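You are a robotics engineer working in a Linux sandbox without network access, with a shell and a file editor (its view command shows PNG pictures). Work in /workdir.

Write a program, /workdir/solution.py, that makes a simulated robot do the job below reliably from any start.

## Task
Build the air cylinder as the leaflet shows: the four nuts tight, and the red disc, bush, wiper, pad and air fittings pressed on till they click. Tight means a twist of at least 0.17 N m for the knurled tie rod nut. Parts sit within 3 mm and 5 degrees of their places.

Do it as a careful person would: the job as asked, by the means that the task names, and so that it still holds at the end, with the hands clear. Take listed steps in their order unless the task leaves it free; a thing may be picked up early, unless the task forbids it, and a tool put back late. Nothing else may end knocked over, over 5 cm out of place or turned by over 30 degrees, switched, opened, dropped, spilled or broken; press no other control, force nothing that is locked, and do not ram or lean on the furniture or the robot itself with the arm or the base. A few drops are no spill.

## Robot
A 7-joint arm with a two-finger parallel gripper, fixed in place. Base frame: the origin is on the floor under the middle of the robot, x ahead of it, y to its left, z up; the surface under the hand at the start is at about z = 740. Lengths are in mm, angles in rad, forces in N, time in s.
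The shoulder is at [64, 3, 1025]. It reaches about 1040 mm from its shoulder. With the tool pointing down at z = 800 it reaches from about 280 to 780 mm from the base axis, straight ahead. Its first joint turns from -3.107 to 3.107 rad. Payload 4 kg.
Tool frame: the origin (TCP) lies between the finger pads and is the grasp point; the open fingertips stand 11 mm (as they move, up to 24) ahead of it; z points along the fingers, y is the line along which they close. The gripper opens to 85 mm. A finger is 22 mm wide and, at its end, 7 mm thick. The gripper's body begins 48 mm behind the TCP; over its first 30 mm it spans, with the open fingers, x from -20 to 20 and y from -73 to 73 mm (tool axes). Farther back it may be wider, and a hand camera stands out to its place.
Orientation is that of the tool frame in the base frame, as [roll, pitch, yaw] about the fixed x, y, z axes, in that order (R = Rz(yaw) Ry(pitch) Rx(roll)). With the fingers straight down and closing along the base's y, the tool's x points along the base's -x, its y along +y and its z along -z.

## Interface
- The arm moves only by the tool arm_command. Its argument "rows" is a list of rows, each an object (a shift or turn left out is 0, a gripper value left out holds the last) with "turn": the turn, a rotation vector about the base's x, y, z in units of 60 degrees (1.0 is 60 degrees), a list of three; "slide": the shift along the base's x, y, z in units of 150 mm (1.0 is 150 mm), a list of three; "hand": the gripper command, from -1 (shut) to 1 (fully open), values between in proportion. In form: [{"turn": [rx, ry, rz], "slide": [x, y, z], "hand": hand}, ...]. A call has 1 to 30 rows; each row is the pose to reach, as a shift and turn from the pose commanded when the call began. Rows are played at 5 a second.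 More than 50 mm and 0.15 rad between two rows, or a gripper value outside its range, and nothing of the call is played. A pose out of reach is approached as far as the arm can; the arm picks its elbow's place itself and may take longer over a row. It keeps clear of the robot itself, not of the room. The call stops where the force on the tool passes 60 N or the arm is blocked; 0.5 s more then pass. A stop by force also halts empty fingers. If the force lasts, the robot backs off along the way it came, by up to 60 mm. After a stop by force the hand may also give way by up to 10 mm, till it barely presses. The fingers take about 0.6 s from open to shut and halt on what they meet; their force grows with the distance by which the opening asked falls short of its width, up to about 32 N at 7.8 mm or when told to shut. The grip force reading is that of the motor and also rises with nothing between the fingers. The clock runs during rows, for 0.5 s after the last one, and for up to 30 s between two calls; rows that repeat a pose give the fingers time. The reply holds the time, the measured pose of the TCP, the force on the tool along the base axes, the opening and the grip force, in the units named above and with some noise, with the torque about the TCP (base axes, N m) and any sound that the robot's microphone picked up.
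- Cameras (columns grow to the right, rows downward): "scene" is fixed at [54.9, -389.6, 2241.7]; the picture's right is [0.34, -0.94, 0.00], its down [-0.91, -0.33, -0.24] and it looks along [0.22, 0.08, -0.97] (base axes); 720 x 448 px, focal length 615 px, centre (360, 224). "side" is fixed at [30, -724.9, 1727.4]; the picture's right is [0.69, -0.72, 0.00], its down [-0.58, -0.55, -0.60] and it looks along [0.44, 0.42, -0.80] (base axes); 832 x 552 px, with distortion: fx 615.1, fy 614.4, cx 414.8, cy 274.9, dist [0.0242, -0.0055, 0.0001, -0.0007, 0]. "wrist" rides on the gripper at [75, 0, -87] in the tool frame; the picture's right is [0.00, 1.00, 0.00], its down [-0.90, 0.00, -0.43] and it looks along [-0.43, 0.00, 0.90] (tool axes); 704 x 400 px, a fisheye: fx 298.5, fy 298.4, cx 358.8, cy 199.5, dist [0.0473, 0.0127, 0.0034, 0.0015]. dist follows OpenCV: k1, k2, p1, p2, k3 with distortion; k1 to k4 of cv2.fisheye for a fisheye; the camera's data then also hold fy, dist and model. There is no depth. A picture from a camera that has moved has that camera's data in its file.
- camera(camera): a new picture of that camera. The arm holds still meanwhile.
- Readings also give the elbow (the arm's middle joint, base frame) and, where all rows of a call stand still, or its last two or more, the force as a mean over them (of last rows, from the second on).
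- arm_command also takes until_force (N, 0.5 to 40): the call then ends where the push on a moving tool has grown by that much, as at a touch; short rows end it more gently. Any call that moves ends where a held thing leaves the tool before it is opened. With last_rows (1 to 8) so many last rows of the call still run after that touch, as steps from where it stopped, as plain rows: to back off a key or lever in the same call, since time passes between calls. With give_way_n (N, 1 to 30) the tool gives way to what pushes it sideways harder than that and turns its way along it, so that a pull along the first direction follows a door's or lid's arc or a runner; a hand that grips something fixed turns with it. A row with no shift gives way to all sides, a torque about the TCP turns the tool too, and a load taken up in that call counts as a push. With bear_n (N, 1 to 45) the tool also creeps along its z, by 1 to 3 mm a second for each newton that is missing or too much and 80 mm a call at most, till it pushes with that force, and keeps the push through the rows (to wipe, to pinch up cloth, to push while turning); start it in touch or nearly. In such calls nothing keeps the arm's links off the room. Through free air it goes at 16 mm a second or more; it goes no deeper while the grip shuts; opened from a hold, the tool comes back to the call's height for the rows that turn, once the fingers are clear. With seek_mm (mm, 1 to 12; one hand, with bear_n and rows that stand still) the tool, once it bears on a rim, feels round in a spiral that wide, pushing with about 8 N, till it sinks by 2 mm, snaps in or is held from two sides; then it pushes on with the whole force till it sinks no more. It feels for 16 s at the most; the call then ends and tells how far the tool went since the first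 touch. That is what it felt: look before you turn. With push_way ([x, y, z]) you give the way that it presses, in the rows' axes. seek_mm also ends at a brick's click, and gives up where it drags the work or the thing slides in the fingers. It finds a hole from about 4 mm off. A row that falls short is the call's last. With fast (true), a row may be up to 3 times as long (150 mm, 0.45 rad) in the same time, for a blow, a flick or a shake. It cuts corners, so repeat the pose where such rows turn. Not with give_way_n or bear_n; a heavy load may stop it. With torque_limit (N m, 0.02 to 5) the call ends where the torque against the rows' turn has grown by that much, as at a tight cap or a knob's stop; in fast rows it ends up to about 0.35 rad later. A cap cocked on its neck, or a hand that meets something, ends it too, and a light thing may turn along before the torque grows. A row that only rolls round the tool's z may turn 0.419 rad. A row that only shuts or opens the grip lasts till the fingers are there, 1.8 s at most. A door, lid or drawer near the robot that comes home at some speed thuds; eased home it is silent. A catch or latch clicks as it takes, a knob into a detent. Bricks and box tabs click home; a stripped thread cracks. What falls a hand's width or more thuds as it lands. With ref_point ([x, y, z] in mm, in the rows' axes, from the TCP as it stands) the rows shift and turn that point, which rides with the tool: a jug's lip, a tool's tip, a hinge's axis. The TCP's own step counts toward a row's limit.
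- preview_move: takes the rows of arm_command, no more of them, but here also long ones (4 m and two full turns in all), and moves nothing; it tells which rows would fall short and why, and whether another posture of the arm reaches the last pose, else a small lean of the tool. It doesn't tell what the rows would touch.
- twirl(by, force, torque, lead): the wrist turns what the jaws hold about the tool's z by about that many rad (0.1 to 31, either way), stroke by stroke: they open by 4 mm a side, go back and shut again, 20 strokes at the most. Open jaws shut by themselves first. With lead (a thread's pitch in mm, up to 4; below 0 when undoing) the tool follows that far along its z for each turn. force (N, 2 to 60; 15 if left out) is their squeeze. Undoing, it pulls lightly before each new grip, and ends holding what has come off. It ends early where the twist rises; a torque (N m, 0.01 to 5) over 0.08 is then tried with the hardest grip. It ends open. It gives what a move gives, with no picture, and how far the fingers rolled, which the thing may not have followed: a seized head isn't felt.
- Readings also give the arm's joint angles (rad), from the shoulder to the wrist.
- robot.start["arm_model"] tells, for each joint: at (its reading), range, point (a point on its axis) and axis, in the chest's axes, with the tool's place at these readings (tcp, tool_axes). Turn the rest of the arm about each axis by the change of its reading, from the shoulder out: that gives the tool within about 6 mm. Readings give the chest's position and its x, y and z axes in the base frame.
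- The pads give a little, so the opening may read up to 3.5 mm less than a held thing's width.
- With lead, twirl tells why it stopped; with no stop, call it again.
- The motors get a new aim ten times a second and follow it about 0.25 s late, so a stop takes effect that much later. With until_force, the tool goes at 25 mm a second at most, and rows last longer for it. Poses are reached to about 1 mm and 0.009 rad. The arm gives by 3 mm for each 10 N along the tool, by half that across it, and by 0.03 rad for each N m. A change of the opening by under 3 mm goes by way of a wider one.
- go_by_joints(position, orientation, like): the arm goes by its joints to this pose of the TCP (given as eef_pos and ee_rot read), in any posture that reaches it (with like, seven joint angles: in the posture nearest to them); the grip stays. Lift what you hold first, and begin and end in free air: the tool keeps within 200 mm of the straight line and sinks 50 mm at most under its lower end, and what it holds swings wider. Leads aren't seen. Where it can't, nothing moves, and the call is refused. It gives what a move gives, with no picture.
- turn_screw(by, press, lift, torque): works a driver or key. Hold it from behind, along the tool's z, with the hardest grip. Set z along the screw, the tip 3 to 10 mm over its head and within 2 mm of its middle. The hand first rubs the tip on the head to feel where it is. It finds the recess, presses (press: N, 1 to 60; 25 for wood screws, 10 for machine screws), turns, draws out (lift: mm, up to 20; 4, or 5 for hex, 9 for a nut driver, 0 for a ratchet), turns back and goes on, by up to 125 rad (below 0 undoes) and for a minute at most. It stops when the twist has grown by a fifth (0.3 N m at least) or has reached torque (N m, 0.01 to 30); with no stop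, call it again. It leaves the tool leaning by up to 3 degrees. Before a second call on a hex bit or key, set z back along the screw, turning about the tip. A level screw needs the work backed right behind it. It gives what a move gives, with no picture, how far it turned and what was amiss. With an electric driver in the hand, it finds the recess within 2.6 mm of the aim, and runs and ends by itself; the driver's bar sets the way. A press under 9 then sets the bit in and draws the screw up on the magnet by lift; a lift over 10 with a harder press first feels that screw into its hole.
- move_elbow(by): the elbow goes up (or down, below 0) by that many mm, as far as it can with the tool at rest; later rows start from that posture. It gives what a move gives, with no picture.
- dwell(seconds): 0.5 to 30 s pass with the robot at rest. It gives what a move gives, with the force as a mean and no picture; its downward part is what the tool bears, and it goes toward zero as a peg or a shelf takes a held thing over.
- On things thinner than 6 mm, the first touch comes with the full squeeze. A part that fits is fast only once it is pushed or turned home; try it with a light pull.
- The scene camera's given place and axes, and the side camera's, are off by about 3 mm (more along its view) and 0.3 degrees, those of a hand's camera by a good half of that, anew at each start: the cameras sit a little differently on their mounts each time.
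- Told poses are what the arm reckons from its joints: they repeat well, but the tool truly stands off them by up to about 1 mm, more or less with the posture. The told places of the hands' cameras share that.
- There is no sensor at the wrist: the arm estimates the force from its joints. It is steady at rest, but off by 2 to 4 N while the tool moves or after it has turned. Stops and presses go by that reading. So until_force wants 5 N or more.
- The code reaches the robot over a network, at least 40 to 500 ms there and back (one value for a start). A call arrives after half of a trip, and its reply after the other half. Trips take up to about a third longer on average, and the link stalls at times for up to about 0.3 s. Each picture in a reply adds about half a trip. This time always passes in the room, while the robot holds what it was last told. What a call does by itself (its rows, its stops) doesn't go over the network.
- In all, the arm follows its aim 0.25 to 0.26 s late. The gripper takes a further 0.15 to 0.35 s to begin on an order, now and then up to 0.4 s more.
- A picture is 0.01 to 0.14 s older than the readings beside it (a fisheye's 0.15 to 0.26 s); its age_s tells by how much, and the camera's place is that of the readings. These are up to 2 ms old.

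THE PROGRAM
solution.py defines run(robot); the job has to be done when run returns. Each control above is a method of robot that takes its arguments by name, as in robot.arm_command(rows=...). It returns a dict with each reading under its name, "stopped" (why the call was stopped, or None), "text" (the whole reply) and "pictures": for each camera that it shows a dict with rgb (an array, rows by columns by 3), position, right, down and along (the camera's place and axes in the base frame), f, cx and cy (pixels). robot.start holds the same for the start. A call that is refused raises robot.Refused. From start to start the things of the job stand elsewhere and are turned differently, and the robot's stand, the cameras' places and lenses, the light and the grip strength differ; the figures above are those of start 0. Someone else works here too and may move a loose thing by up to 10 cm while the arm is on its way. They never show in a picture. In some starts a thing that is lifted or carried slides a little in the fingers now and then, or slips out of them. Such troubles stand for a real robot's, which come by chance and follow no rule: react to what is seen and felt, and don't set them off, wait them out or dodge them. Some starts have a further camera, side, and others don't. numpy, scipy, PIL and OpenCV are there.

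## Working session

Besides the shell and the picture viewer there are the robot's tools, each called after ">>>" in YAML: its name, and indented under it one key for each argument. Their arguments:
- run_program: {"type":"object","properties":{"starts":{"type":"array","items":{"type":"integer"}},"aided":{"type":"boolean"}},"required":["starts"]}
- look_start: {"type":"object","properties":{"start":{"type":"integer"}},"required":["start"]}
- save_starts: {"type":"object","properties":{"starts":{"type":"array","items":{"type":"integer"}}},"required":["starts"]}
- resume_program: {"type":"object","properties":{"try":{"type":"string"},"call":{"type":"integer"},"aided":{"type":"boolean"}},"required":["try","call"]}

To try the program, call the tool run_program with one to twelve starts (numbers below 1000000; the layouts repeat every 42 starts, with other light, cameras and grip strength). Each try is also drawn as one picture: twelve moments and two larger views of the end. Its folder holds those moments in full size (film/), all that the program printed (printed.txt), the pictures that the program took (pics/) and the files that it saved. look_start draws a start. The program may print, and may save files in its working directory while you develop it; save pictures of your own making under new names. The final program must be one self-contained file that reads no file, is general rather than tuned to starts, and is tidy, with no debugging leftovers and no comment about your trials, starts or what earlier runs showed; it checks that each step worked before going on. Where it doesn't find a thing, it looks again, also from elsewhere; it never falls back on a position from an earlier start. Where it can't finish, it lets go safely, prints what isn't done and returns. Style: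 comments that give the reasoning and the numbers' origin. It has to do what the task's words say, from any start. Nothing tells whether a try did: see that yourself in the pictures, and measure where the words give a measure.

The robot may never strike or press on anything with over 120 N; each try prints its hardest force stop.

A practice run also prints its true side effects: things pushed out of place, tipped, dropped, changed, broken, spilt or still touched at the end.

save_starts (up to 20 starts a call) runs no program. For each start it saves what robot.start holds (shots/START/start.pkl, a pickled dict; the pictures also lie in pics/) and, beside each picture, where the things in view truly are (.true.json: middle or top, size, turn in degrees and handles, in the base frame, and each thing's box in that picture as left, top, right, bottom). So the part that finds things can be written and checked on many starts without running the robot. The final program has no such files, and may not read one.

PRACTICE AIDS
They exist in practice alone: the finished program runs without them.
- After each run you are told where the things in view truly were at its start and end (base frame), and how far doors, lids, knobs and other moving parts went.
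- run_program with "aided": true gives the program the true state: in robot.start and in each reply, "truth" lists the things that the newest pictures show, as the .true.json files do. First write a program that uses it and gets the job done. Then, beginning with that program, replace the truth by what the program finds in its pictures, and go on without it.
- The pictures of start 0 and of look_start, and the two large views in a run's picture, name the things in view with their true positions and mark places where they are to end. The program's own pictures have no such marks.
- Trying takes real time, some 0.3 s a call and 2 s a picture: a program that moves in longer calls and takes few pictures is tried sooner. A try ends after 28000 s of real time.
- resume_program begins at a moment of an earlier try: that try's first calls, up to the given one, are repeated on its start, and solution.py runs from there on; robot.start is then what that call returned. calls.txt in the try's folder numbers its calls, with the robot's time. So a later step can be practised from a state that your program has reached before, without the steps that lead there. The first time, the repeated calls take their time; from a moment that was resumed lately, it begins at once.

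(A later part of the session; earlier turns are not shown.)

```bash
cd /workdir; ls dev dev/src; wc -l dev/src/*
```

```text
dev:
base0.py
base1.py
det.py
devlog.py
e1.py
e10.py
e2.py
e3.py
e4.py
e5.py
e6.py
e7.py
e8.py
e9.py
ed.py
exp.py
h1.py
h2.py
h3.py
h4.py
h5.py
h6.py
kin0.py
lg
lk
meas.py
mk
mont.py
off.py
plan.py
src
src_old1
x1.py
x2.py
x3.py
x4.py

dev/src:
10_geom.py
20_view.py
30_arm.py
45_shapes.py
50_chart.py
55_fixture.py
60_bench.py
70_handler.py
80_builder.py
  147 dev/src/10_geom.py
  128 dev/src/20_view.py
  160 dev/src/30_arm.py
  273 dev/src/45_shapes.py
  113 dev/src/50_chart.py
   54 dev/src/55_fixture.py
  226 dev/src/60_bench.py
  358 dev/src/70_handler.py
  376 dev/src/80_builder.py
 1835 total
```

```bash
cd /workdir/dev; cat src/80_builder.py
```

```text
# ---------------------------------------------------------------------------------------------
# Building the cylinder
# ---------------------------------------------------------------------------------------------

class Step:
    """One part's way into the cylinder. Heights are those of its foot over the bench: hover is
    clear of all that it must pass, at entry the fit gets close, at release it is let go, and at
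    seat it is home. Parts that go deep down the rod are let go where the palm nearly meets the
    rod's end, and slide the rest."""

    def __init__(self, shape, hover, entry, release, seat, spot=(0, 0), pitches=(-0.1, 0.1),
                 swerve=0):
        self.shape, self.spot, self.pitches, self.swerve = shape, spot, pitches, swerve
        self.hover, self.entry, self.release, self.seat = hover, entry, release, seat

    def misfit(self, held, margin=0.0):
        """0 if the part can be fitted as it is held, else the more, the worse the grip."""
        pitch = pitch_of(held)
        if self.shape is HEAD and held.axes[0, 1] < -0.5:
            return 0.1  # the camera would end toward the robot, where the last joint stops
        if self.shape is ROD and held.into(UP * 17)[2] < ROD.tips - 3:
            return 1.0  # held so low, the hand would meet the tie rods
        return max(0, self.pitches[0] + margin - pitch, pitch + margin - self.pitches[1])


# The leaflet's order. The rod's end is at 164, its shoulder at 149, the tie rods' ends at 131.
INSIDE = [Step(SEAL, 140, 42, 32, 32), Step(ROD, 128, 42, 27, 27, pitches=(-1.2, 1.2)),
          Step(BLUE, 174, 100, 96, 48), Step(BROWN, 174, 100, 96, 56), Step(RED, 174, 149, 96, 62),
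          Step(YELLOW, 174, 149, 95, 70), Step(BARREL, 174, 70, 45, 36), Step(HEAD, 174, 123, 94, 94)]
NUTS = [Step(NUT, 140, 131, 125, 118, spot) for spot in TIE_RODS]
# The base's port lies under the head's edge, so that fitting comes in aslant, from outside.
OUTSIDE = [Step(BUSH, 174, 149, 115, 114), Step(WIPER, 174, 149, 138, 138),
           Step(PAD, 174, 164, 151, 151), Step(FITTING, 130, 118, 109, 109, (0, -PORT), (-0.6, 0.6)),
           Step(FITTING, 70, 32, 23, 23, (0, PORT), (0.28, 0.65), 25)]


CLICKING = (RED, BUSH, WIPER, PAD, FITTING)


class Builder(Handler):
    """`way_out` is the place to which the hand goes back from its work on the cylinder."""

    def __init__(self, robot):
        super().__init__(robot)
        self.way_out = None
        self.jobs = [(action, step) for action, steps in (
            (self.fit, INSIDE + NUTS), (self.tighten, NUTS), (self.retighten, NUTS),
            (self.fit, OUTSIDE)) for step in steps]

    def build(self):
        while self.jobs:
            self.insist(*self.jobs[0])
            self.jobs.pop(0)

    def insist(self, action, step):
        """Tries an action until it works, putting right what each setback leaves."""
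        for attempt in range(10):
            try:
                if attempt:
                    self.recover(step)
                return action(step)
            except Setback as setback:
                log('SETBACK', setback)  # DEV
                reason = str(setback)
        raise Defeat(reason)

    def recover(self, step):
        """Finds out whether the part is still held. If it fell over its place, it may be on."""
        self.set_opening(self.opening_asked)
        if self.shape and self.opening < self.shape.width - 6:
            self.lost_at = self.tool.out(self.held.pos)
            self.withdraw()
            if norm(self.place(step, 0).into(self.lost_at)[:2]) < 30 and self.inspect(step, 0.45):
                self.lost_at = None
                self.note_built(step)

    def note_built(self, step):
        self.bench.built[step] = Item(step.shape, self.place(step, step.seat), [])

    def fit(self, step):
        """Puts a part in and sees to it that it is home. The click tells that, or the height at
        which it was felt to stop; what has slid or been screwed down is looked at."""
        shape = step.shape
        if step not in self.bench.built:
            self.fetch(step)
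            self.insert(step)
            self.note_built(step)
            if shape is NUT:
                self.run_down(step, step.release)
            if shape in (SEAL, ROD, HEAD):
                return self.withdraw()
        for attempt in range(8):
            self.withdraw()
            if shape in CLICKING and self.sounds.rfind("snap") > self.sounds.rfind("pop"):
                return
            off = self.inspect(step, 0.25)
            if off is None and not shape.bore:  # what is threaded on the rod can't have got away
                self.lost_at = self.bench.built.pop(step).middle
                raise Setback(f"the {shape.name} has fallen off")
            if shape not in CLICKING and (off is None or is_home(off)):
                return
            if shape in (BLUE, BROWN):
                self.coax_ring(step, off, attempt % 2 == 1)
            elif shape is NUT:
                self.reach_nut(step, step.seat + off.pos[2])
                self.run_down(step, step.seat + off.pos[2])
            else:
                self.press_home(step, (-1) ** attempt)
        raise Setback(f"the {shape.name} does not go home")

    def fetch(self, step):
        """Gets the part into the fingers as the step needs it. One that is far off or lies on its
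        side is first moved to a handier place."""
        for _ in range(5):
            if not self.shape:
                self.pick(step)
            if not step.misfit(self.held):
                return
            self.put_down()
        raise Setback(f"no fitting grip was found on the {step.shape.name}")

    def place(self, step, height):
        """The part's pose on its way in. The head's lug points away from the base's."""
        return self.bench.fixture * Pose([*step.spot, height], rot(-UP * np.pi / 2))

    def choose_yaw(self, step):
        """The hand's yaw for putting a part in: square to the fixture, between the tie rods."""
        if not step.shape.round:
            return 0

        def cost(yaw):
            tool = self.carrying(step, step.release, yaw)
            reach = self.posture(self.carrying(step, step.hover, yaw)) is not None
            turn = abs(self.coordinates(tool)[3] - self.coordinates(self.aim)[3])
            return (self.hand_cost(tool, [step.shape.width + PLAY], self.bench.solids(), (0, 30))
                    + 0.1 * turn if reach else np.inf)
        yaws = heading(self.bench.fixture.axes[:, 0]) + np.pi / 2 * np.arange(-1, 3)
        yaw = min(yaws, key=cost)
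        if cost(yaw) == np.inf:
            self.put_down()
            raise Setback(f"the {step.shape.name} can't be put in as it is held")
        return yaw

    def carrying(self, step, height, yaw):
        """The tool's pose that has the held part upright at this height over its place."""
        place = self.place(step, height)
        tool = place * self.held.inverse()
        return tool.turned(UP * (yaw - yaw_and_lean(tool.axes)[0]) * step.shape.round, place.pos)

    def foot(self):
        return self.tool.out(self.held.pos)[2] - self.bench.z

    def insert(self, step):
        """Lowers the held part into its place. Where it meets a rim, the hand feels round."""
        yaw = self.choose_yaw(step)
        aside = self.bench.fixture.axes[:, 1] * step.swerve
        self.way_out, self.sounds = None, ""
        self.travel(self.carrying(step, step.hover, yaw).shifted(aside))
        self.check_hold()
        if step.misfit(self.held):
            raise Setback(f"the {step.shape.name} has turned in the fingers")
        self.way_out = self.aim.pos
        self.move(self.carrying(step, step.hover - 3, yaw).shifted(aside))
        above = self.carrying(step, step.entry + 3, yaw)
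        if not self.touch(above):
            self.settle(above)
        goal = self.carrying(step, step.release - 4 * (step.release < step.seat + 8), yaw)
        for width in (0, 3, 5):
            if width:
                self.play([self.aim] * 3, bear_n=7, seek_mm=width, push_way=[0, 0, -1])
                goal = Pose(at_height(self.aim.pos, goal.pos[2]), goal.axes)
            if "snap" not in self.sounds:
                self.touch(goal)
            log('  foot %.1f' % self.foot(), self.place(step, 0).into(self.tool.out(self.held.pos))[:2])  # DEV
            if self.opening < step.shape.width - 6:
                raise Setback(f"the {step.shape.name} slipped out of the fingers")
            if "snap" in self.sounds or self.foot() < step.release + 2.5:
                return
        self.move(self.carrying(step, max(self.foot(), step.entry) + 5, yaw), 10)
        self.back_out()
        self.put_down()  # a new grip may be truer
        raise Setback(f"the {step.shape.name} does not go in")

    def back_out(self):
        if self.way_out is not None:
            self.move(Pose(self.way_out, self.aim.axes), 25)
            self.way_out = None

    def withdraw(self):
        if self.shape:
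            self.let_go()
        self.back_out()

    def reach_nut(self, step, foot):
        self.tidy_elbow()
        pos = self.place(step, foot + NUT.tips + tip_ahead(NUT.width)).pos
        pose = Pose(pos, hand_axes(self.bearing(pos) + 2.6))
        self.travel(pose.backed(25), NUT.width + 8)
        self.way_out = self.aim.pos
        if self.touch(pose):
            self.withdraw()
            raise Setback("the fingers did not get round a nut")

    def run_down(self, step, foot):
        """Spins a nut down until it just meets the head. Tightened alone, it would tilt the head.
        The strokes use nearly all of the last joint's range; the thread's pitch is 1.25 mm."""
        pos, yaw = self.aim.pos, self.coordinates(self.aim)[3]
        first, last = self.bearing(pos) + vec(2.85, -2.85)
        sink = 1.25 / (2 * np.pi)
        left = (min(foot, step.release) - step.seat) / sink
        self.shape = self.held = None
        while left > 0.3:
            self.set_opening(NUT.width - 10)
            if self.opening < NUT.width - 4:
                self.set_opening(NUT.width + 7)
                break
            turn = np.clip(yaw - last, 0, left)
            self.spin([Pose(pos - UP * sink * a, hand_axes(yaw - a))
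                       for a in np.linspace(0, turn, int(turn / 0.42) + 2)[1:]])
            pos, yaw, left = pos - UP * sink * turn, yaw - turn, left - turn
            self.set_opening(NUT.width + 7)
            if left > 0.3:
                back = min(first - yaw, left)
                self.spin([Pose(pos, hand_axes(yaw + a))
                           for a in np.linspace(0, back, int(back / 0.42) + 2)[1:]])
                yaw += back

    def spin(self, poses):
        if not self.play(poses + poses[-1:], fast=True):
            raise Setback(f"the wrist did not get round ({self.stopped})")

    def tighten(self, step):
        """Turns a nut until the wrist feels 0.19 N m. A weak grip slips at little more."""
        self.reach_nut(step, step.seat)
        self.twirl(by=7, force=60, torque=0.19, lead=1.25)
        tight = "rose to the torque" in self.stopped
        self.withdraw()
        if not tight:
            raise Setback("a nut does not get tight")

    def retighten(self, step):
        """Each nut takes some load off those before it, so all are gone over again, with the
        hardest grip, until the fingers slip on the knurl."""
        self.reach_nut(step, step.seat)
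        self.set_opening(0)
        gripped = abs(self.opening - NUT.width) < 3.5
        self.play(self.line(self.aim.turned(-1.2 * UP, self.aim.pos)))
        self.set_opening(NUT.width + 8)
        self.withdraw()
        if not gripped:
            raise Setback("the fingers did not get hold of a nut")

    def fingertips(self, step, side):
        """The pose and the opening with which the fingertips rest on a part that is home."""
        shape = step.shape
        top, opening = vec(*step.spot, step.seat + shape.height), 0
        axes, corner = hand_axes(-np.pi / 2), (0, 0)
        if shape in (RED, YELLOW):
            return self.leaning_tips(side, 21.5, top[2], -1), 0
        if shape.bore:  # astride the rod
            opening = max(19, 2 * shape.bore - 2)
        elif step.swerve:
            axes, corner, top = hand_axes(np.pi / 2, [0, 0.4, 0]), (11, 0), top + [0, 3, 0]
        return self.bench.fixture * Pose(top - axes @ [*corner, tip_ahead(opening)], axes), opening

    def press_home(self, step, side):
        """Presses on a part from above, harder and harder if a click is to come."""
        pose, opening = self.fingertips(step, side)
        self.travel(pose.backed(50), opening)
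        self.way_out, self.sounds = self.aim.pos, ""
        self.touch(pose.shifted(UP * 4))
        for force in (10, 16, 24, 34) if step.shape in CLICKING else (8,):
            self.touch(pose.shifted(-UP * (4 + 0.4 * force)), force)
            log('  pressed', force, (self.tool.pos - pose.pos))  # DEV
            if "snap" in self.sounds:
                break
        self.move(self.aim.shifted(UP * 8))

    def seen_on_cylinder(self, step, views, least):
        """The part's pose relative to its seat, or None if it isn't on the cylinder."""
        shape, seat = step.shape, self.place(step, step.seat)
        top = step.seat + shape.height
        posts = [(spot, 4.5, 131) for spot in TIE_RODS] + [((0, 0), 8.5, 164)] * (step.seat > 32)
        for view in views:
            for spot, radius, end in posts:
                if end > top:
                    view.hide(self.bench.fixture.out(np.r_[circle(radius, top, spot)[0],
                                                           circle(radius, end, spot)[0]]))
        guess = best_guess(shape, [seat], np.outer(np.arange(step.hover - step.seat), UP), views, True)
        if shape in (BLUE, BROWN):
            tilted = [seat.turned(level(a + np.pi / 2) * tilt, seat.pos).shifted(level(a) * out)
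                      for a in np.arange(12) * np.pi / 6 for tilt, out in ((0.3, 1.5), (0.35, 4), (0, 5))]
            guess = best_guess(shape, [guess] + tilted, np.outer(range(0, 13, 2), UP), views, True)
            pose = refine(shape, guess, views, (3, 3, 3), 0.1)
        else:
            pose = refine(shape, guess, views, (0.5, 0.5, 5), 0.02)
        score = likeness(shape, pose, views, cluttered=True)[0]
        log('  seen', shape.name, len(views), seat.into(pose.pos), 'tilt %.1f' % np.degrees(angle_between(pose.axis, UP)), 's %.2f' % score)  # DEV
        return pose.shifted(-seat.pos) if score > least else None

    def inspect(self, step, least):
        """Looks for the part on the cylinder; unless it is plainly home, from two sides."""
        views = [self.look()]
        off = self.seen_on_cylinder(step, views, least)
        if off is None or not is_home(off):
            yaw = self.coordinates(self.aim)[3]
            yaw -= np.pi / 2 * np.sign(yaw - self.bearing(self.aim.pos))
            self.travel(Pose(self.place(step, 215).pos, hand_axes(yaw)), 70)
            off = self.seen_on_cylinder(step, views + [self.look()], least)
        return off

    def leaning_tips(self, side, radius, height, edge):
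        """The pose for reaching down beside the rod from the fixture's +y or -y side: the shut
        fingers lean so that the palm passes the rod's end. It puts the tips' lowest edge (-1) or
        their innermost (1) at that radius and height."""
        axes = hand_axes(0, [-0.64 * side, 0, 0])
        point = axes @ [0, 7 * side * edge, tip_ahead(0)]
        return self.bench.fixture * Pose(vec(0, side * radius, height) - point, axes)

    def coax_ring(self, step, off, press):
        """A ring that falls onto the piston's hub may hang there askew. The rod is turned so that
        the side that juts out faces a gap between the tie rods, and that side is pushed in;
        or else the high side opposite is pressed down."""
        shape, fixture = step.shape, self.bench.fixture
        way = fixture.axes.T @ (off.out(UP * shape.height / 2) + 6 * off.axis)
        side = np.sign(way[1])
        turn = wrap(side * np.pi / 2 - heading(way))
        if abs(turn) > 0.25:
            grip = fixture * Pose(UP * 158, hand_axes(-turn))
            self.travel(grip.backed(45), ROD.width + PLAY)
            self.touch(grip)
            self.set_opening(ROD.width - 5)
            self.move(grip.turned(UP * turn, grip.pos))
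            self.set_opening(ROD.width + PLAY)
            self.move(self.aim.backed(45))
        if press:
            end = self.leaning_tips(-side, 20, step.seat + shape.height - 2, -1)
            start = end.shifted(UP * 24)
        else:
            rim = off.out(UP * shape.height / 2)[2] - shape.radius * norm(off.axis[:2])
            end = self.leaning_tips(side, shape.radius - 1.5, step.seat + max(rim, 3), 1)
            start = end.shifted(fixture.axes[:, 1] * side * 12)
        self.travel(start.backed(50), 0)
        self.move(start.backed(10), 20)
        self.touch(start)
        self.touch(end)
        self.follow(self.line(start) + self.line(start.backed(50), start=start))
        self.travel(fixture * Pose(UP * 205, hand_axes(0)), 70)

    def stand_back(self):
        """Puts down whatever is still held, and takes the hand well clear."""
        if self.shape:
            self.put_down()
        self.withdraw()
        bearing = self.bearing(self.tool.pos)
        self.travel(Pose(self.polar(bearing, 400, BENCH + 340), hand_axes(bearing)), 85)


def is_home(off):
    return norm(off.pos[:2]) < 2 and off.pos[2] < 3 and angle_between(off.axis, UP) < 0.18


def run(robot):
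    builder = Builder(robot)
    try:
        builder.get_bearings()
        builder.build()
    except (Setback, Defeat) as trouble:
        print(f"Stopped: {trouble}.")
    for action, step in builder.jobs:
        print(f"Not done: {action.__name__} the {step.shape.name}.")
    try:
        if builder.bench:
            builder.stand_back()
    except (Setback, Defeat) as trouble:
        print(f"The hand could not be taken clear: {trouble}.")
```

```bash
cd /workdir/dev; cat src/70_handler.py
```

```text
# ---------------------------------------------------------------------------------------------
# Looking round, picking up and putting down
# ---------------------------------------------------------------------------------------------

PLAY = 12.0  # the fingers open by so much more than a part's width


def pitch_of(held):
    """How far a held part's axis is turned from the hand's, about the closing line. Above 0,
    the camera is on the hand's lower side once the part is upright."""
    return np.arctan2(-held.axis[0], -held.axis[2])


def crowding(gap):
    """What it costs to pass things this closely. Fits are good to 2 mm, so more overlap is out."""
    return 0.25 * max(0, 7 - gap) + 6 * max(0, -gap) if gap > -2 else np.inf


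class Handler(Arm):
    """The arm together with what it has seen. `shape` is the part in the fingers, if any, and
    `held` its pose in the tool's frame."""

    def __init__(self, robot):
        super().__init__(robot)
        self.mount = np.zeros(12)
        self.bench = self.shape = self.held = self.lost_at = None

    def look(self):
        picture = self.call("camera", camera="wrist")["pictures"]["wrist"]
        return View(picture, self.tool, self.opening, self.mount)

    def overlook(self, bearing, radius, height=360):
        """The tool's pose from which the camera looks straight down on that place."""
        axes = hand_axes(bearing + np.pi / 2) @ rot([0, 0.445, 0])
        return Pose(self.polar(bearing, radius, BENCH + height) - axes @ CAMERA.pos, axes)

    def survey(self, radius):
        """Pictures along a half circle, 145 mm apart, so that every place shows in several."""
        views = []
        for bearing in np.radians(np.arange(-96, 97, 16)) * (1 if self.aim.pos[1] < 0 else -1):
            if self.bench:
                self.travel(self.made_safe(self.overlook(bearing, radius), hand_cloud(85)), 85)
            else:
                self.follow(self.arc(self.overlook(bearing, radius)), 85)
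            views.append(self.look())
        return views

    def get_bearings(self):
        """Finds the fixture, calibrates the camera on it, and charts the bench and the parts."""
        bearing = self.bearing(self.tool.pos)
        self.straighten(Pose(self.polar(bearing, 400, BENCH + 360), hand_axes(bearing + np.pi / 2)))
        for radius in (520, 440):
            views = self.survey(radius)
            self.mount[6:] = np.mean([view.offset for view in views], 0)
            chart = Chart(views, Pose([400, 0, BENCH]), (450, 800))
            score, fixture = chart.best(fixture_pattern, 130, 16, np.arange(-1.5, 1.51, 0.1))
            if score > 0.45:
                break
        else:
            raise Setback("the fixture was not found")
        yaws = self.bearing(fixture.pos) + vec(2.7, 1.4, 0, -1.4, -2.7)
        self.follow(self.arc(Pose(fixture.out(UP * 250), hand_axes(yaws[0]))))
        close = []
        for yaw in yaws:
            self.follow(self.arc(Pose(fixture.out(UP * 175), hand_axes(yaw))))
            close.append(self.look())
        fixture, self.mount, screws = calibrate(close, fixture, self.mount, False)
        if screws < 6:
            raise Setback("the fixture's screws were not found")
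        # Pictures can't tell the bench's height from the camera's; the lug's top (32) is felt.
        on_lug = fixture * Pose([0, PORT + 7, 32 + tip_ahead(0)], hand_axes(np.pi / 2))
        self.follow(self.arc(on_lug.backed(120)), 0)
        self.move(on_lug.backed(12), 25)
        if self.touch(on_lug.backed(-8)):
            fixture = fixture.shifted(UP * (self.tool.pos - on_lug.pos))
        self.move(on_lug.backed(120), 25)
        fixture, self.mount, _ = calibrate(close, fixture, self.mount, True)
        for view in views:
            view.remount(self.mount)
        self.bench = Bench(Pose(fixture.pos, rot(UP * heading(fixture.axes[:, 0]))), views)
        self.bench.tall.append(Solid(Pose(at_height(self.shoulder, BENCH)), [100], 0, 350))
        self.bench.take_stock(views)

    def cloud(self, opening):
        """Points of the hand and its load, which is taken as slid down to the fingertips."""
        if not self.shape:
            return hand_cloud(opening)
        slide = np.clip(self.shape.height - self.shape.tips - 12, 0, 15)
        return np.r_[hand_cloud(opening), self.held.out(self.shape.cloud - UP * slide)]

    def made_safe(self, pose, cloud):
        """The pose, drawn into the arm's reach and raised until the cloud is 15 mm clear."""
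        solids = self.bench.solids()
        for _ in range(40):
            points, wrist = pose.out(cloud), self.wrist(pose)
            if self.posture(pose, 0.06) is None and abs(self.radius(wrist) - 450) > 60:
                pose = pose.shifted(10 * level(self.bearing(wrist)) * np.sign(450 - self.radius(wrist)))
            elif min(gap_to(solids, points).min(), points[:, 2].min() - self.bench.z - 20) < 15:
                pose = pose.shifted(12 * UP)
            else:
                break
        return pose

    def travel(self, end, opening=None):
        """Goes over everything on the way, but no higher: a part that slips out falls less far."""
        cloud = np.r_[self.cloud(self.opening), hand_cloud(opening or self.opening)]
        way, low = [self.aim] + self.arc(end), min(self.aim.pos[2], end.pos[2])
        if self.shape:
            way[1:-1] = [Pose(at_height(pose.pos, low), pose.axes) for pose in way[1:-1]]
        way = [self.made_safe(pose, cloud) for pose in way]
        need = ndimage.maximum_filter1d([pose.pos[2] for pose in way], 3)
        hump = np.minimum(np.maximum.accumulate(need), np.maximum.accumulate(need[::-1])[::-1])
        way = [self.made_safe(Pose(at_height(pose.pos, z), pose.axes), cloud)
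               for pose, z in zip(way, hump)]
        poses = [self.aim]
        for pose in way + [end]:
            if norm(pose.pos - poses[-1].pos) + norm(pose.turn_to(poses[-1])) > 1e-3:
                poses += self.line(pose, start=poses[-1])
        self.follow(poses[1:] or poses, opening)

    def tidy_elbow(self, allowed=110):
        """The elbow drifts sideways as the arm swings round, which costs reach."""
        sideways = level(self.bearing(self.wrist(self.tool)) + np.pi / 2)
        if abs((self.elbow - self.shoulder) @ sideways) > allowed:
            bearing = self.bearing(self.tool.pos)
            pose = Pose(self.polar(bearing, 440, BENCH + 290), hand_axes(bearing))
            self.travel(pose)
            self.straighten(pose)

    def search_near(self, place, shape):
        """Looks round a place from three sides: on the bench, then on the base and the head."""
        bench, views = self.bench, []
        bearing, radius = self.bearing(place), np.clip(self.radius(place), 380, 600)
        for side, out in ((-100, -40), (0, 60), (100, -40)):
            pose = self.overlook(bearing + side / radius, radius + out, 320)
            self.travel(self.made_safe(pose, hand_cloud(85)), 85)
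            views.append(self.look())
        bench.find(bench.chart(views, at_height(place, bench.z), (240, 240)), shape, least=0.7)
        for height in (32, 118):
            if bench.missing(shape) and norm(bench.fixture.into(place)[:2]) < 150:
                bench.find(bench.chart(views, bench.fixture.out(UP * height), (90, 110)), shape)

    def locate(self, shape):
        """A loose part of this shape. Where one is missing, looks where it was last, then over
        the whole bench, then over the whole bench from nearer and from farther."""
        bench = self.bench
        if self.lost_at is not None:
            self.search_near(self.lost_at, shape)
            self.lost_at = None
        for radius in (520, 400, 600):
            if not bench.known(shape):
                bench.take_stock(self.survey(radius))
        if not bench.known(shape):
            raise Defeat(f"the {shape.name} is nowhere to be seen")
        return min(bench.known(shape), key=lambda item: (item.lying, norm(item.middle - self.tool.pos)))

    def hand_cost(self, tool, openings, solids, backs=(0,)):
        """The crowding of the hand at a pose and on its way there, or inf if it can't be there."""
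        if any(self.posture(tool.backed(back)) is None for back in backs):
            return np.inf
        cloud = np.concatenate([hand_cloud(opening) for opening in openings])
        points = np.array([tool.backed(back).out(cloud) for back in backs])
        over_bench = points[0, :, 2] - self.bench.z + np.where(cloud[:, 2] > -10, 8, -3)  # tips may
        return crowding(min(gap_to(solids, points).min(), over_bench.min()))

    def raising(self, item, tool):
        """Tool poses that stand the lying rod up while its heavy foot stays on the bench."""
        foot, turn, poses = item.pose.out(UP * 16), swing(item.pose.axis, UP), []
        for share in np.linspace(0, 1, 20)[1:]:
            rod = item.pose.turned(turn * share, foot)
            lift = self.bench.floor(foot)[2] + 4 * share - rod.pos[2] - ROD.lowest(rod.axis)
            poses.append(tool.turned(turn * share, foot).shifted(UP * lift))
        return poses

    def plan_grip(self, item, step):
        """The best grip: one that suits the step if there is any, else one that comes near it,
        with room for the hand, little lean, and little turning from where the hand is."""
        choices = []
        for lean in np.radians([0, 9, 15, 21, 27, 33, 39, 45, 51]):
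            for tool in [*item.grips(lean), *item.grips(-lean)] if lean else item.grips(0.0):
                misfit = step.misfit(tool.inverse() * item.pose, 0.06)
                cost = (12 + 4 * misfit) * (misfit > 0) + lean + 0.3 * norm(self.aim.turn_to(tool))
                if item.shape is ROD and item.lying and misfit:  # only carried: it must balance
                    cost += 0.3 * abs(item.pose.into(tool.out(UP * 17))[2] - ROD.balance) + 5 * lean
                choices.append((cost, misfit, tool))
        best, width, solids = (np.inf, None), item.shape.width, self.bench.solids(item)
        for cost, misfit, tool in sorted(choices, key=lambda choice: choice[0]):
            if cost >= best[0]:
                break
            cost += self.hand_cost(tool, (width, width + PLAY), solids, (0, 25, 60))
            if item.shape is ROD and item.lying and not misfit:
                cost += max(self.hand_cost(pose, [width], solids)
                            for pose in self.raising(item, tool)[::2])
            if cost < best[0]:
                best = cost, tool
        if best[1] is None:
            self.shove(item)
            self.miss(item, "can't be reached")
        return best[1]

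    def shove(self, item):
        """Pushes a part that the fingers can't get round toward the open, if there is a way."""
        bench, best = self.bench, (np.inf, None, None)
        solids, cloud = bench.solids(item), item.pose.out(item.shape.cloud) + 3 * UP
        for way in heading(bench.fixture.axes[:, 0]) + np.arange(16) * np.pi / 8:
            push = level(way) * 70
            gaps = [gap_to(solids, cloud + push * share).min() for share in np.linspace(0, 1, 12)]
            if min(gaps) < min(gaps[0], 1) - 1.5 or not bench.open_mat(item.middle + push, 40):
                continue
            room = min(50, gap_to(solids, at_height(item.middle + push, bench.z + 4)))
            behind = item.middle + level(way) * (((cloud - item.middle) @ level(way)).min() - 11)
            for yaw in (way + np.pi / 2, way - np.pi / 2):
                for lean in [(x, y, 0) for x in (0, 0.5, -0.5) for y in (0, 0.5, -0.5)]:
                    start = Pose(at_height(behind, cloud[:, 2].min() + 8 * norm(lean)),
                                 hand_axes(yaw, lean)).backed(tip_ahead(0))
                    cost = norm(lean) - 0.05 * room + 0.01 * abs(self.radius(behind + push) - 480)
                    if cost < best[0]:
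                        cost += max(self.hand_cost(start.shifted(push * share), [0], solids, (0, 45))
                                    for share in np.linspace(0, 1, 5))
                    if cost < best[0]:
                        best = cost, start, push
        _, start, push = best
        log('NOTE shove', best[0], push)  # DEV
        if start:
            self.travel(start.backed(45), 0)
            self.touch(start)
            self.touch(self.aim.shifted(push), 8)
            self.touch(self.aim.backed(45), 10)

    def miss(self, item, why):
        self.bench.items.remove(item)
        self.bench.refuted.append(item)
        self.lost_at = item.middle
        raise Setback(f"the {item.shape.name} {why}")

    def close_in(self, item, step):
        """Looks at a part from afar and from just before the grip; gives it and the grip."""
        shape, views = item.shape, []
        near = 14 + (shape.width if item.lying else shape.height - shape.tips)
        grip = self.plan_grip(item, step)
        for _ in range(6):
            pose = grip.backed(near)
            if not views:
                pose = self.made_safe(pose.backed(70), hand_cloud(shape.width + PLAY))
            if views and norm(self.aim.turn_to(pose)) < 0.3:
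                self.move(pose, 30)
            else:
                self.travel(pose, shape.width + PLAY)
            views.append(self.look())
            seen = self.bench.recheck(item, views)
            if seen is None:
                self.miss(item, "is not where it was")
            item, views = seen, list(seen.views)
            grip = self.plan_grip(item, step)
            if norm(self.aim.turn_to(grip)) < 0.15 and norm(grip.backed(near).pos - pose.pos) < 6:
                return item, grip
        self.miss(item, "can't be made out")

    def pick(self, step):
        self.tidy_elbow()
        item, grip = self.close_in(self.locate(step.shape), step)
        shape, before = item.shape, self.aim
        if self.touch(grip) and norm(grip.pos - self.tool.pos) > 2.5:
            self.move(before)
            self.miss(item, "could not be got between the fingers")
        # Well short of the width gives the full force, and the fingers don't snap shut on a slip.
        self.set_opening(shape.width - 14)
        if not -3.5 < self.opening - shape.width < 2.5:
            self.set_opening(shape.width + PLAY)
            self.move(before)
            self.miss(item, "was not in the fingers")
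        self.bench.items.remove(item)
        self.shape, self.held = shape, squeezed(shape, self.tool.inverse() * item.pose)
        log('HELD', shape.name, self.held.pos, 'pitch %.3f' % pitch_of(self.held))  # DEV
        if shape is ROD and item.lying and not step.misfit(self.held):
            self.follow(self.raising(item, self.aim))
        else:
            self.move(self.aim.backed(30), 15)

    def check_hold(self):
        """Measures the held part's pose anew. It may be where it was gripped, have slid down, or
        have turned as well. The freer a fit, the better it scores by chance, so it must win by
        more. The rod's long outline leaves little to chance."""
        shape, view, tool = self.shape, self.look(), self.tool
        pose, pads = tool * self.held, tool.out(UP * (tip_ahead(shape.width) - 3))
        drops = -np.outer(np.arange(-6, shape.height - shape.tips), UP)
        turned = [pose.turned(tool.axes[:, 1] * pitch, pads)
                  for pitch in np.arange(-6, 7) * min(0.08, 2.5 / shape.height)]
        anywhere = np.concatenate([drops[::2] + x * tool.axes[:, 0] for x in range(-8, 9)])
        fits = []
        for guesses, shifts, spread, tilt, lead in (([pose], drops[6:7], (1, 0.3, 0.3), 0.004, 0),
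                                                    ([pose], drops[8:], (0.3, 0.3, 2), 0.004, 0.12),
                                                    (turned, anywhere, (4, 0.3, 4), 0.1, 0.3)):
            guess = best_guess(shape, guesses, shifts, [view], True)
            fit = refine(shape, guess, [view], spread, tilt, (2.5, 1.5), tool.axes)
            score = likeness(shape, fit, [view], cluttered=True)[0]
            fits.append((score - lead * (0.25 if shape is ROD else 1), tool.inverse() * fit))
        log('  hold', shape.name, *['| %s %.2f s=%.2f' % ((p.pos - self.held.pos).round(1), pitch_of(p) - pitch_of(self.held), s) for s, p in fits], 'NOTE' * int(np.argmax([s for s, _ in fits])))  # DEV
        score, held = max(fits, key=lambda fit: fit[0])
        if score < 0.25:
            self.put_down()
            raise Setback(f"the {shape.name} hangs askew in the fingers")
        self.held = held

    def free_place(self):
        """A tool pose that stands the held part on free mat within easy reach; where the grip
        doesn't allow that, one that lays it down crosswise, as suits a leaning grip."""
        bench, shape, solids = self.bench, self.shape, self.bench.solids()
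        spots = bench.fixture.out([(x, y, 0) for x in range(-240, 400, 20) for y in range(-600, 600, 20)])
        room = np.minimum(gap_to(solids, spots + 4 * UP), gap_to(bench.tall, spots + 90 * UP) - 20)
        pitch = abs(pitch_of(self.held))
        cost = (np.maximum(0, shape.radius + 60 - room) + 0.03 * norm(spots - self.tool.pos)
                + np.maximum(0, abs(self.radius(spots) - 470) - (120 if pitch < 0.6 else 40))
                + 1e3 * ~bench.open_mat(spots, 50 + shape.radius))
        lying = shape.round and not shape.flat and (pitch > 1.0 or shape is ROD)
        lean = np.clip(pitch - np.arccos(shape.attitudes()[int(lying)][2]), -0.9, 0.9)
        turn = hand_axes(0, [0, lean * np.sign(pitch_of(self.held)), 0])
        best = np.inf, None
        for k in np.argsort(cost)[:40:4]:
            for yaw in np.arange(12) * np.pi / 6:
                axes = rot(UP * yaw) @ turn
                part = shape.resting(spots[k], axes @ self.held.axis)
                tool = Pose(part.pos - axes @ self.held.pos, axes)
                total = (0.05 * cost[k] + 0.3 * norm(self.aim.turn_to(tool))
                         + 3 * abs(part.axis @ level(self.bearing(spots[k]))))
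                if total < best[0]:
                    total += self.hand_cost(tool, [shape.width + PLAY], solids, (0, 60))
                    total += crowding(gap_to(solids, (tool * self.held).out(shape.cloud)).min() - 15)
                if total < best[0]:
                    best = total, tool
        if best[1] is None:
            raise Defeat(f"there is no room to put the {shape.name} down")
        return best[1]

    def put_down(self):
        place = self.free_place()
        self.travel(place.shifted(UP * 35))
        self.touch(place.shifted(-UP * 6))
        self.bench.items.append(Item(self.shape, self.tool * self.held, []))
        back = self.shape.height - self.shape.tips + 15
        self.let_go()
        self.move(self.aim.backed(back), 25)

    def let_go(self):
        self.set_opening(self.shape.width + PLAY - 2)
        self.shape = self.held = None


def squeezed(shape, held):
    """A part's pose in the hand once the flat pads have centred and squared it. A round part's
    y is laid along the closing line."""
    point = held.out(UP * (shape.tips + shape.grip[1]) / 2)
    held = held.turned(swing(held.axis, held.axis * [1, 0, 1]), point).shifted([0, -point[1], 0])
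    if shape.round:
        held.axes = rot([0, np.arctan2(held.axis[0], held.axis[2]), 0])
    return held
```

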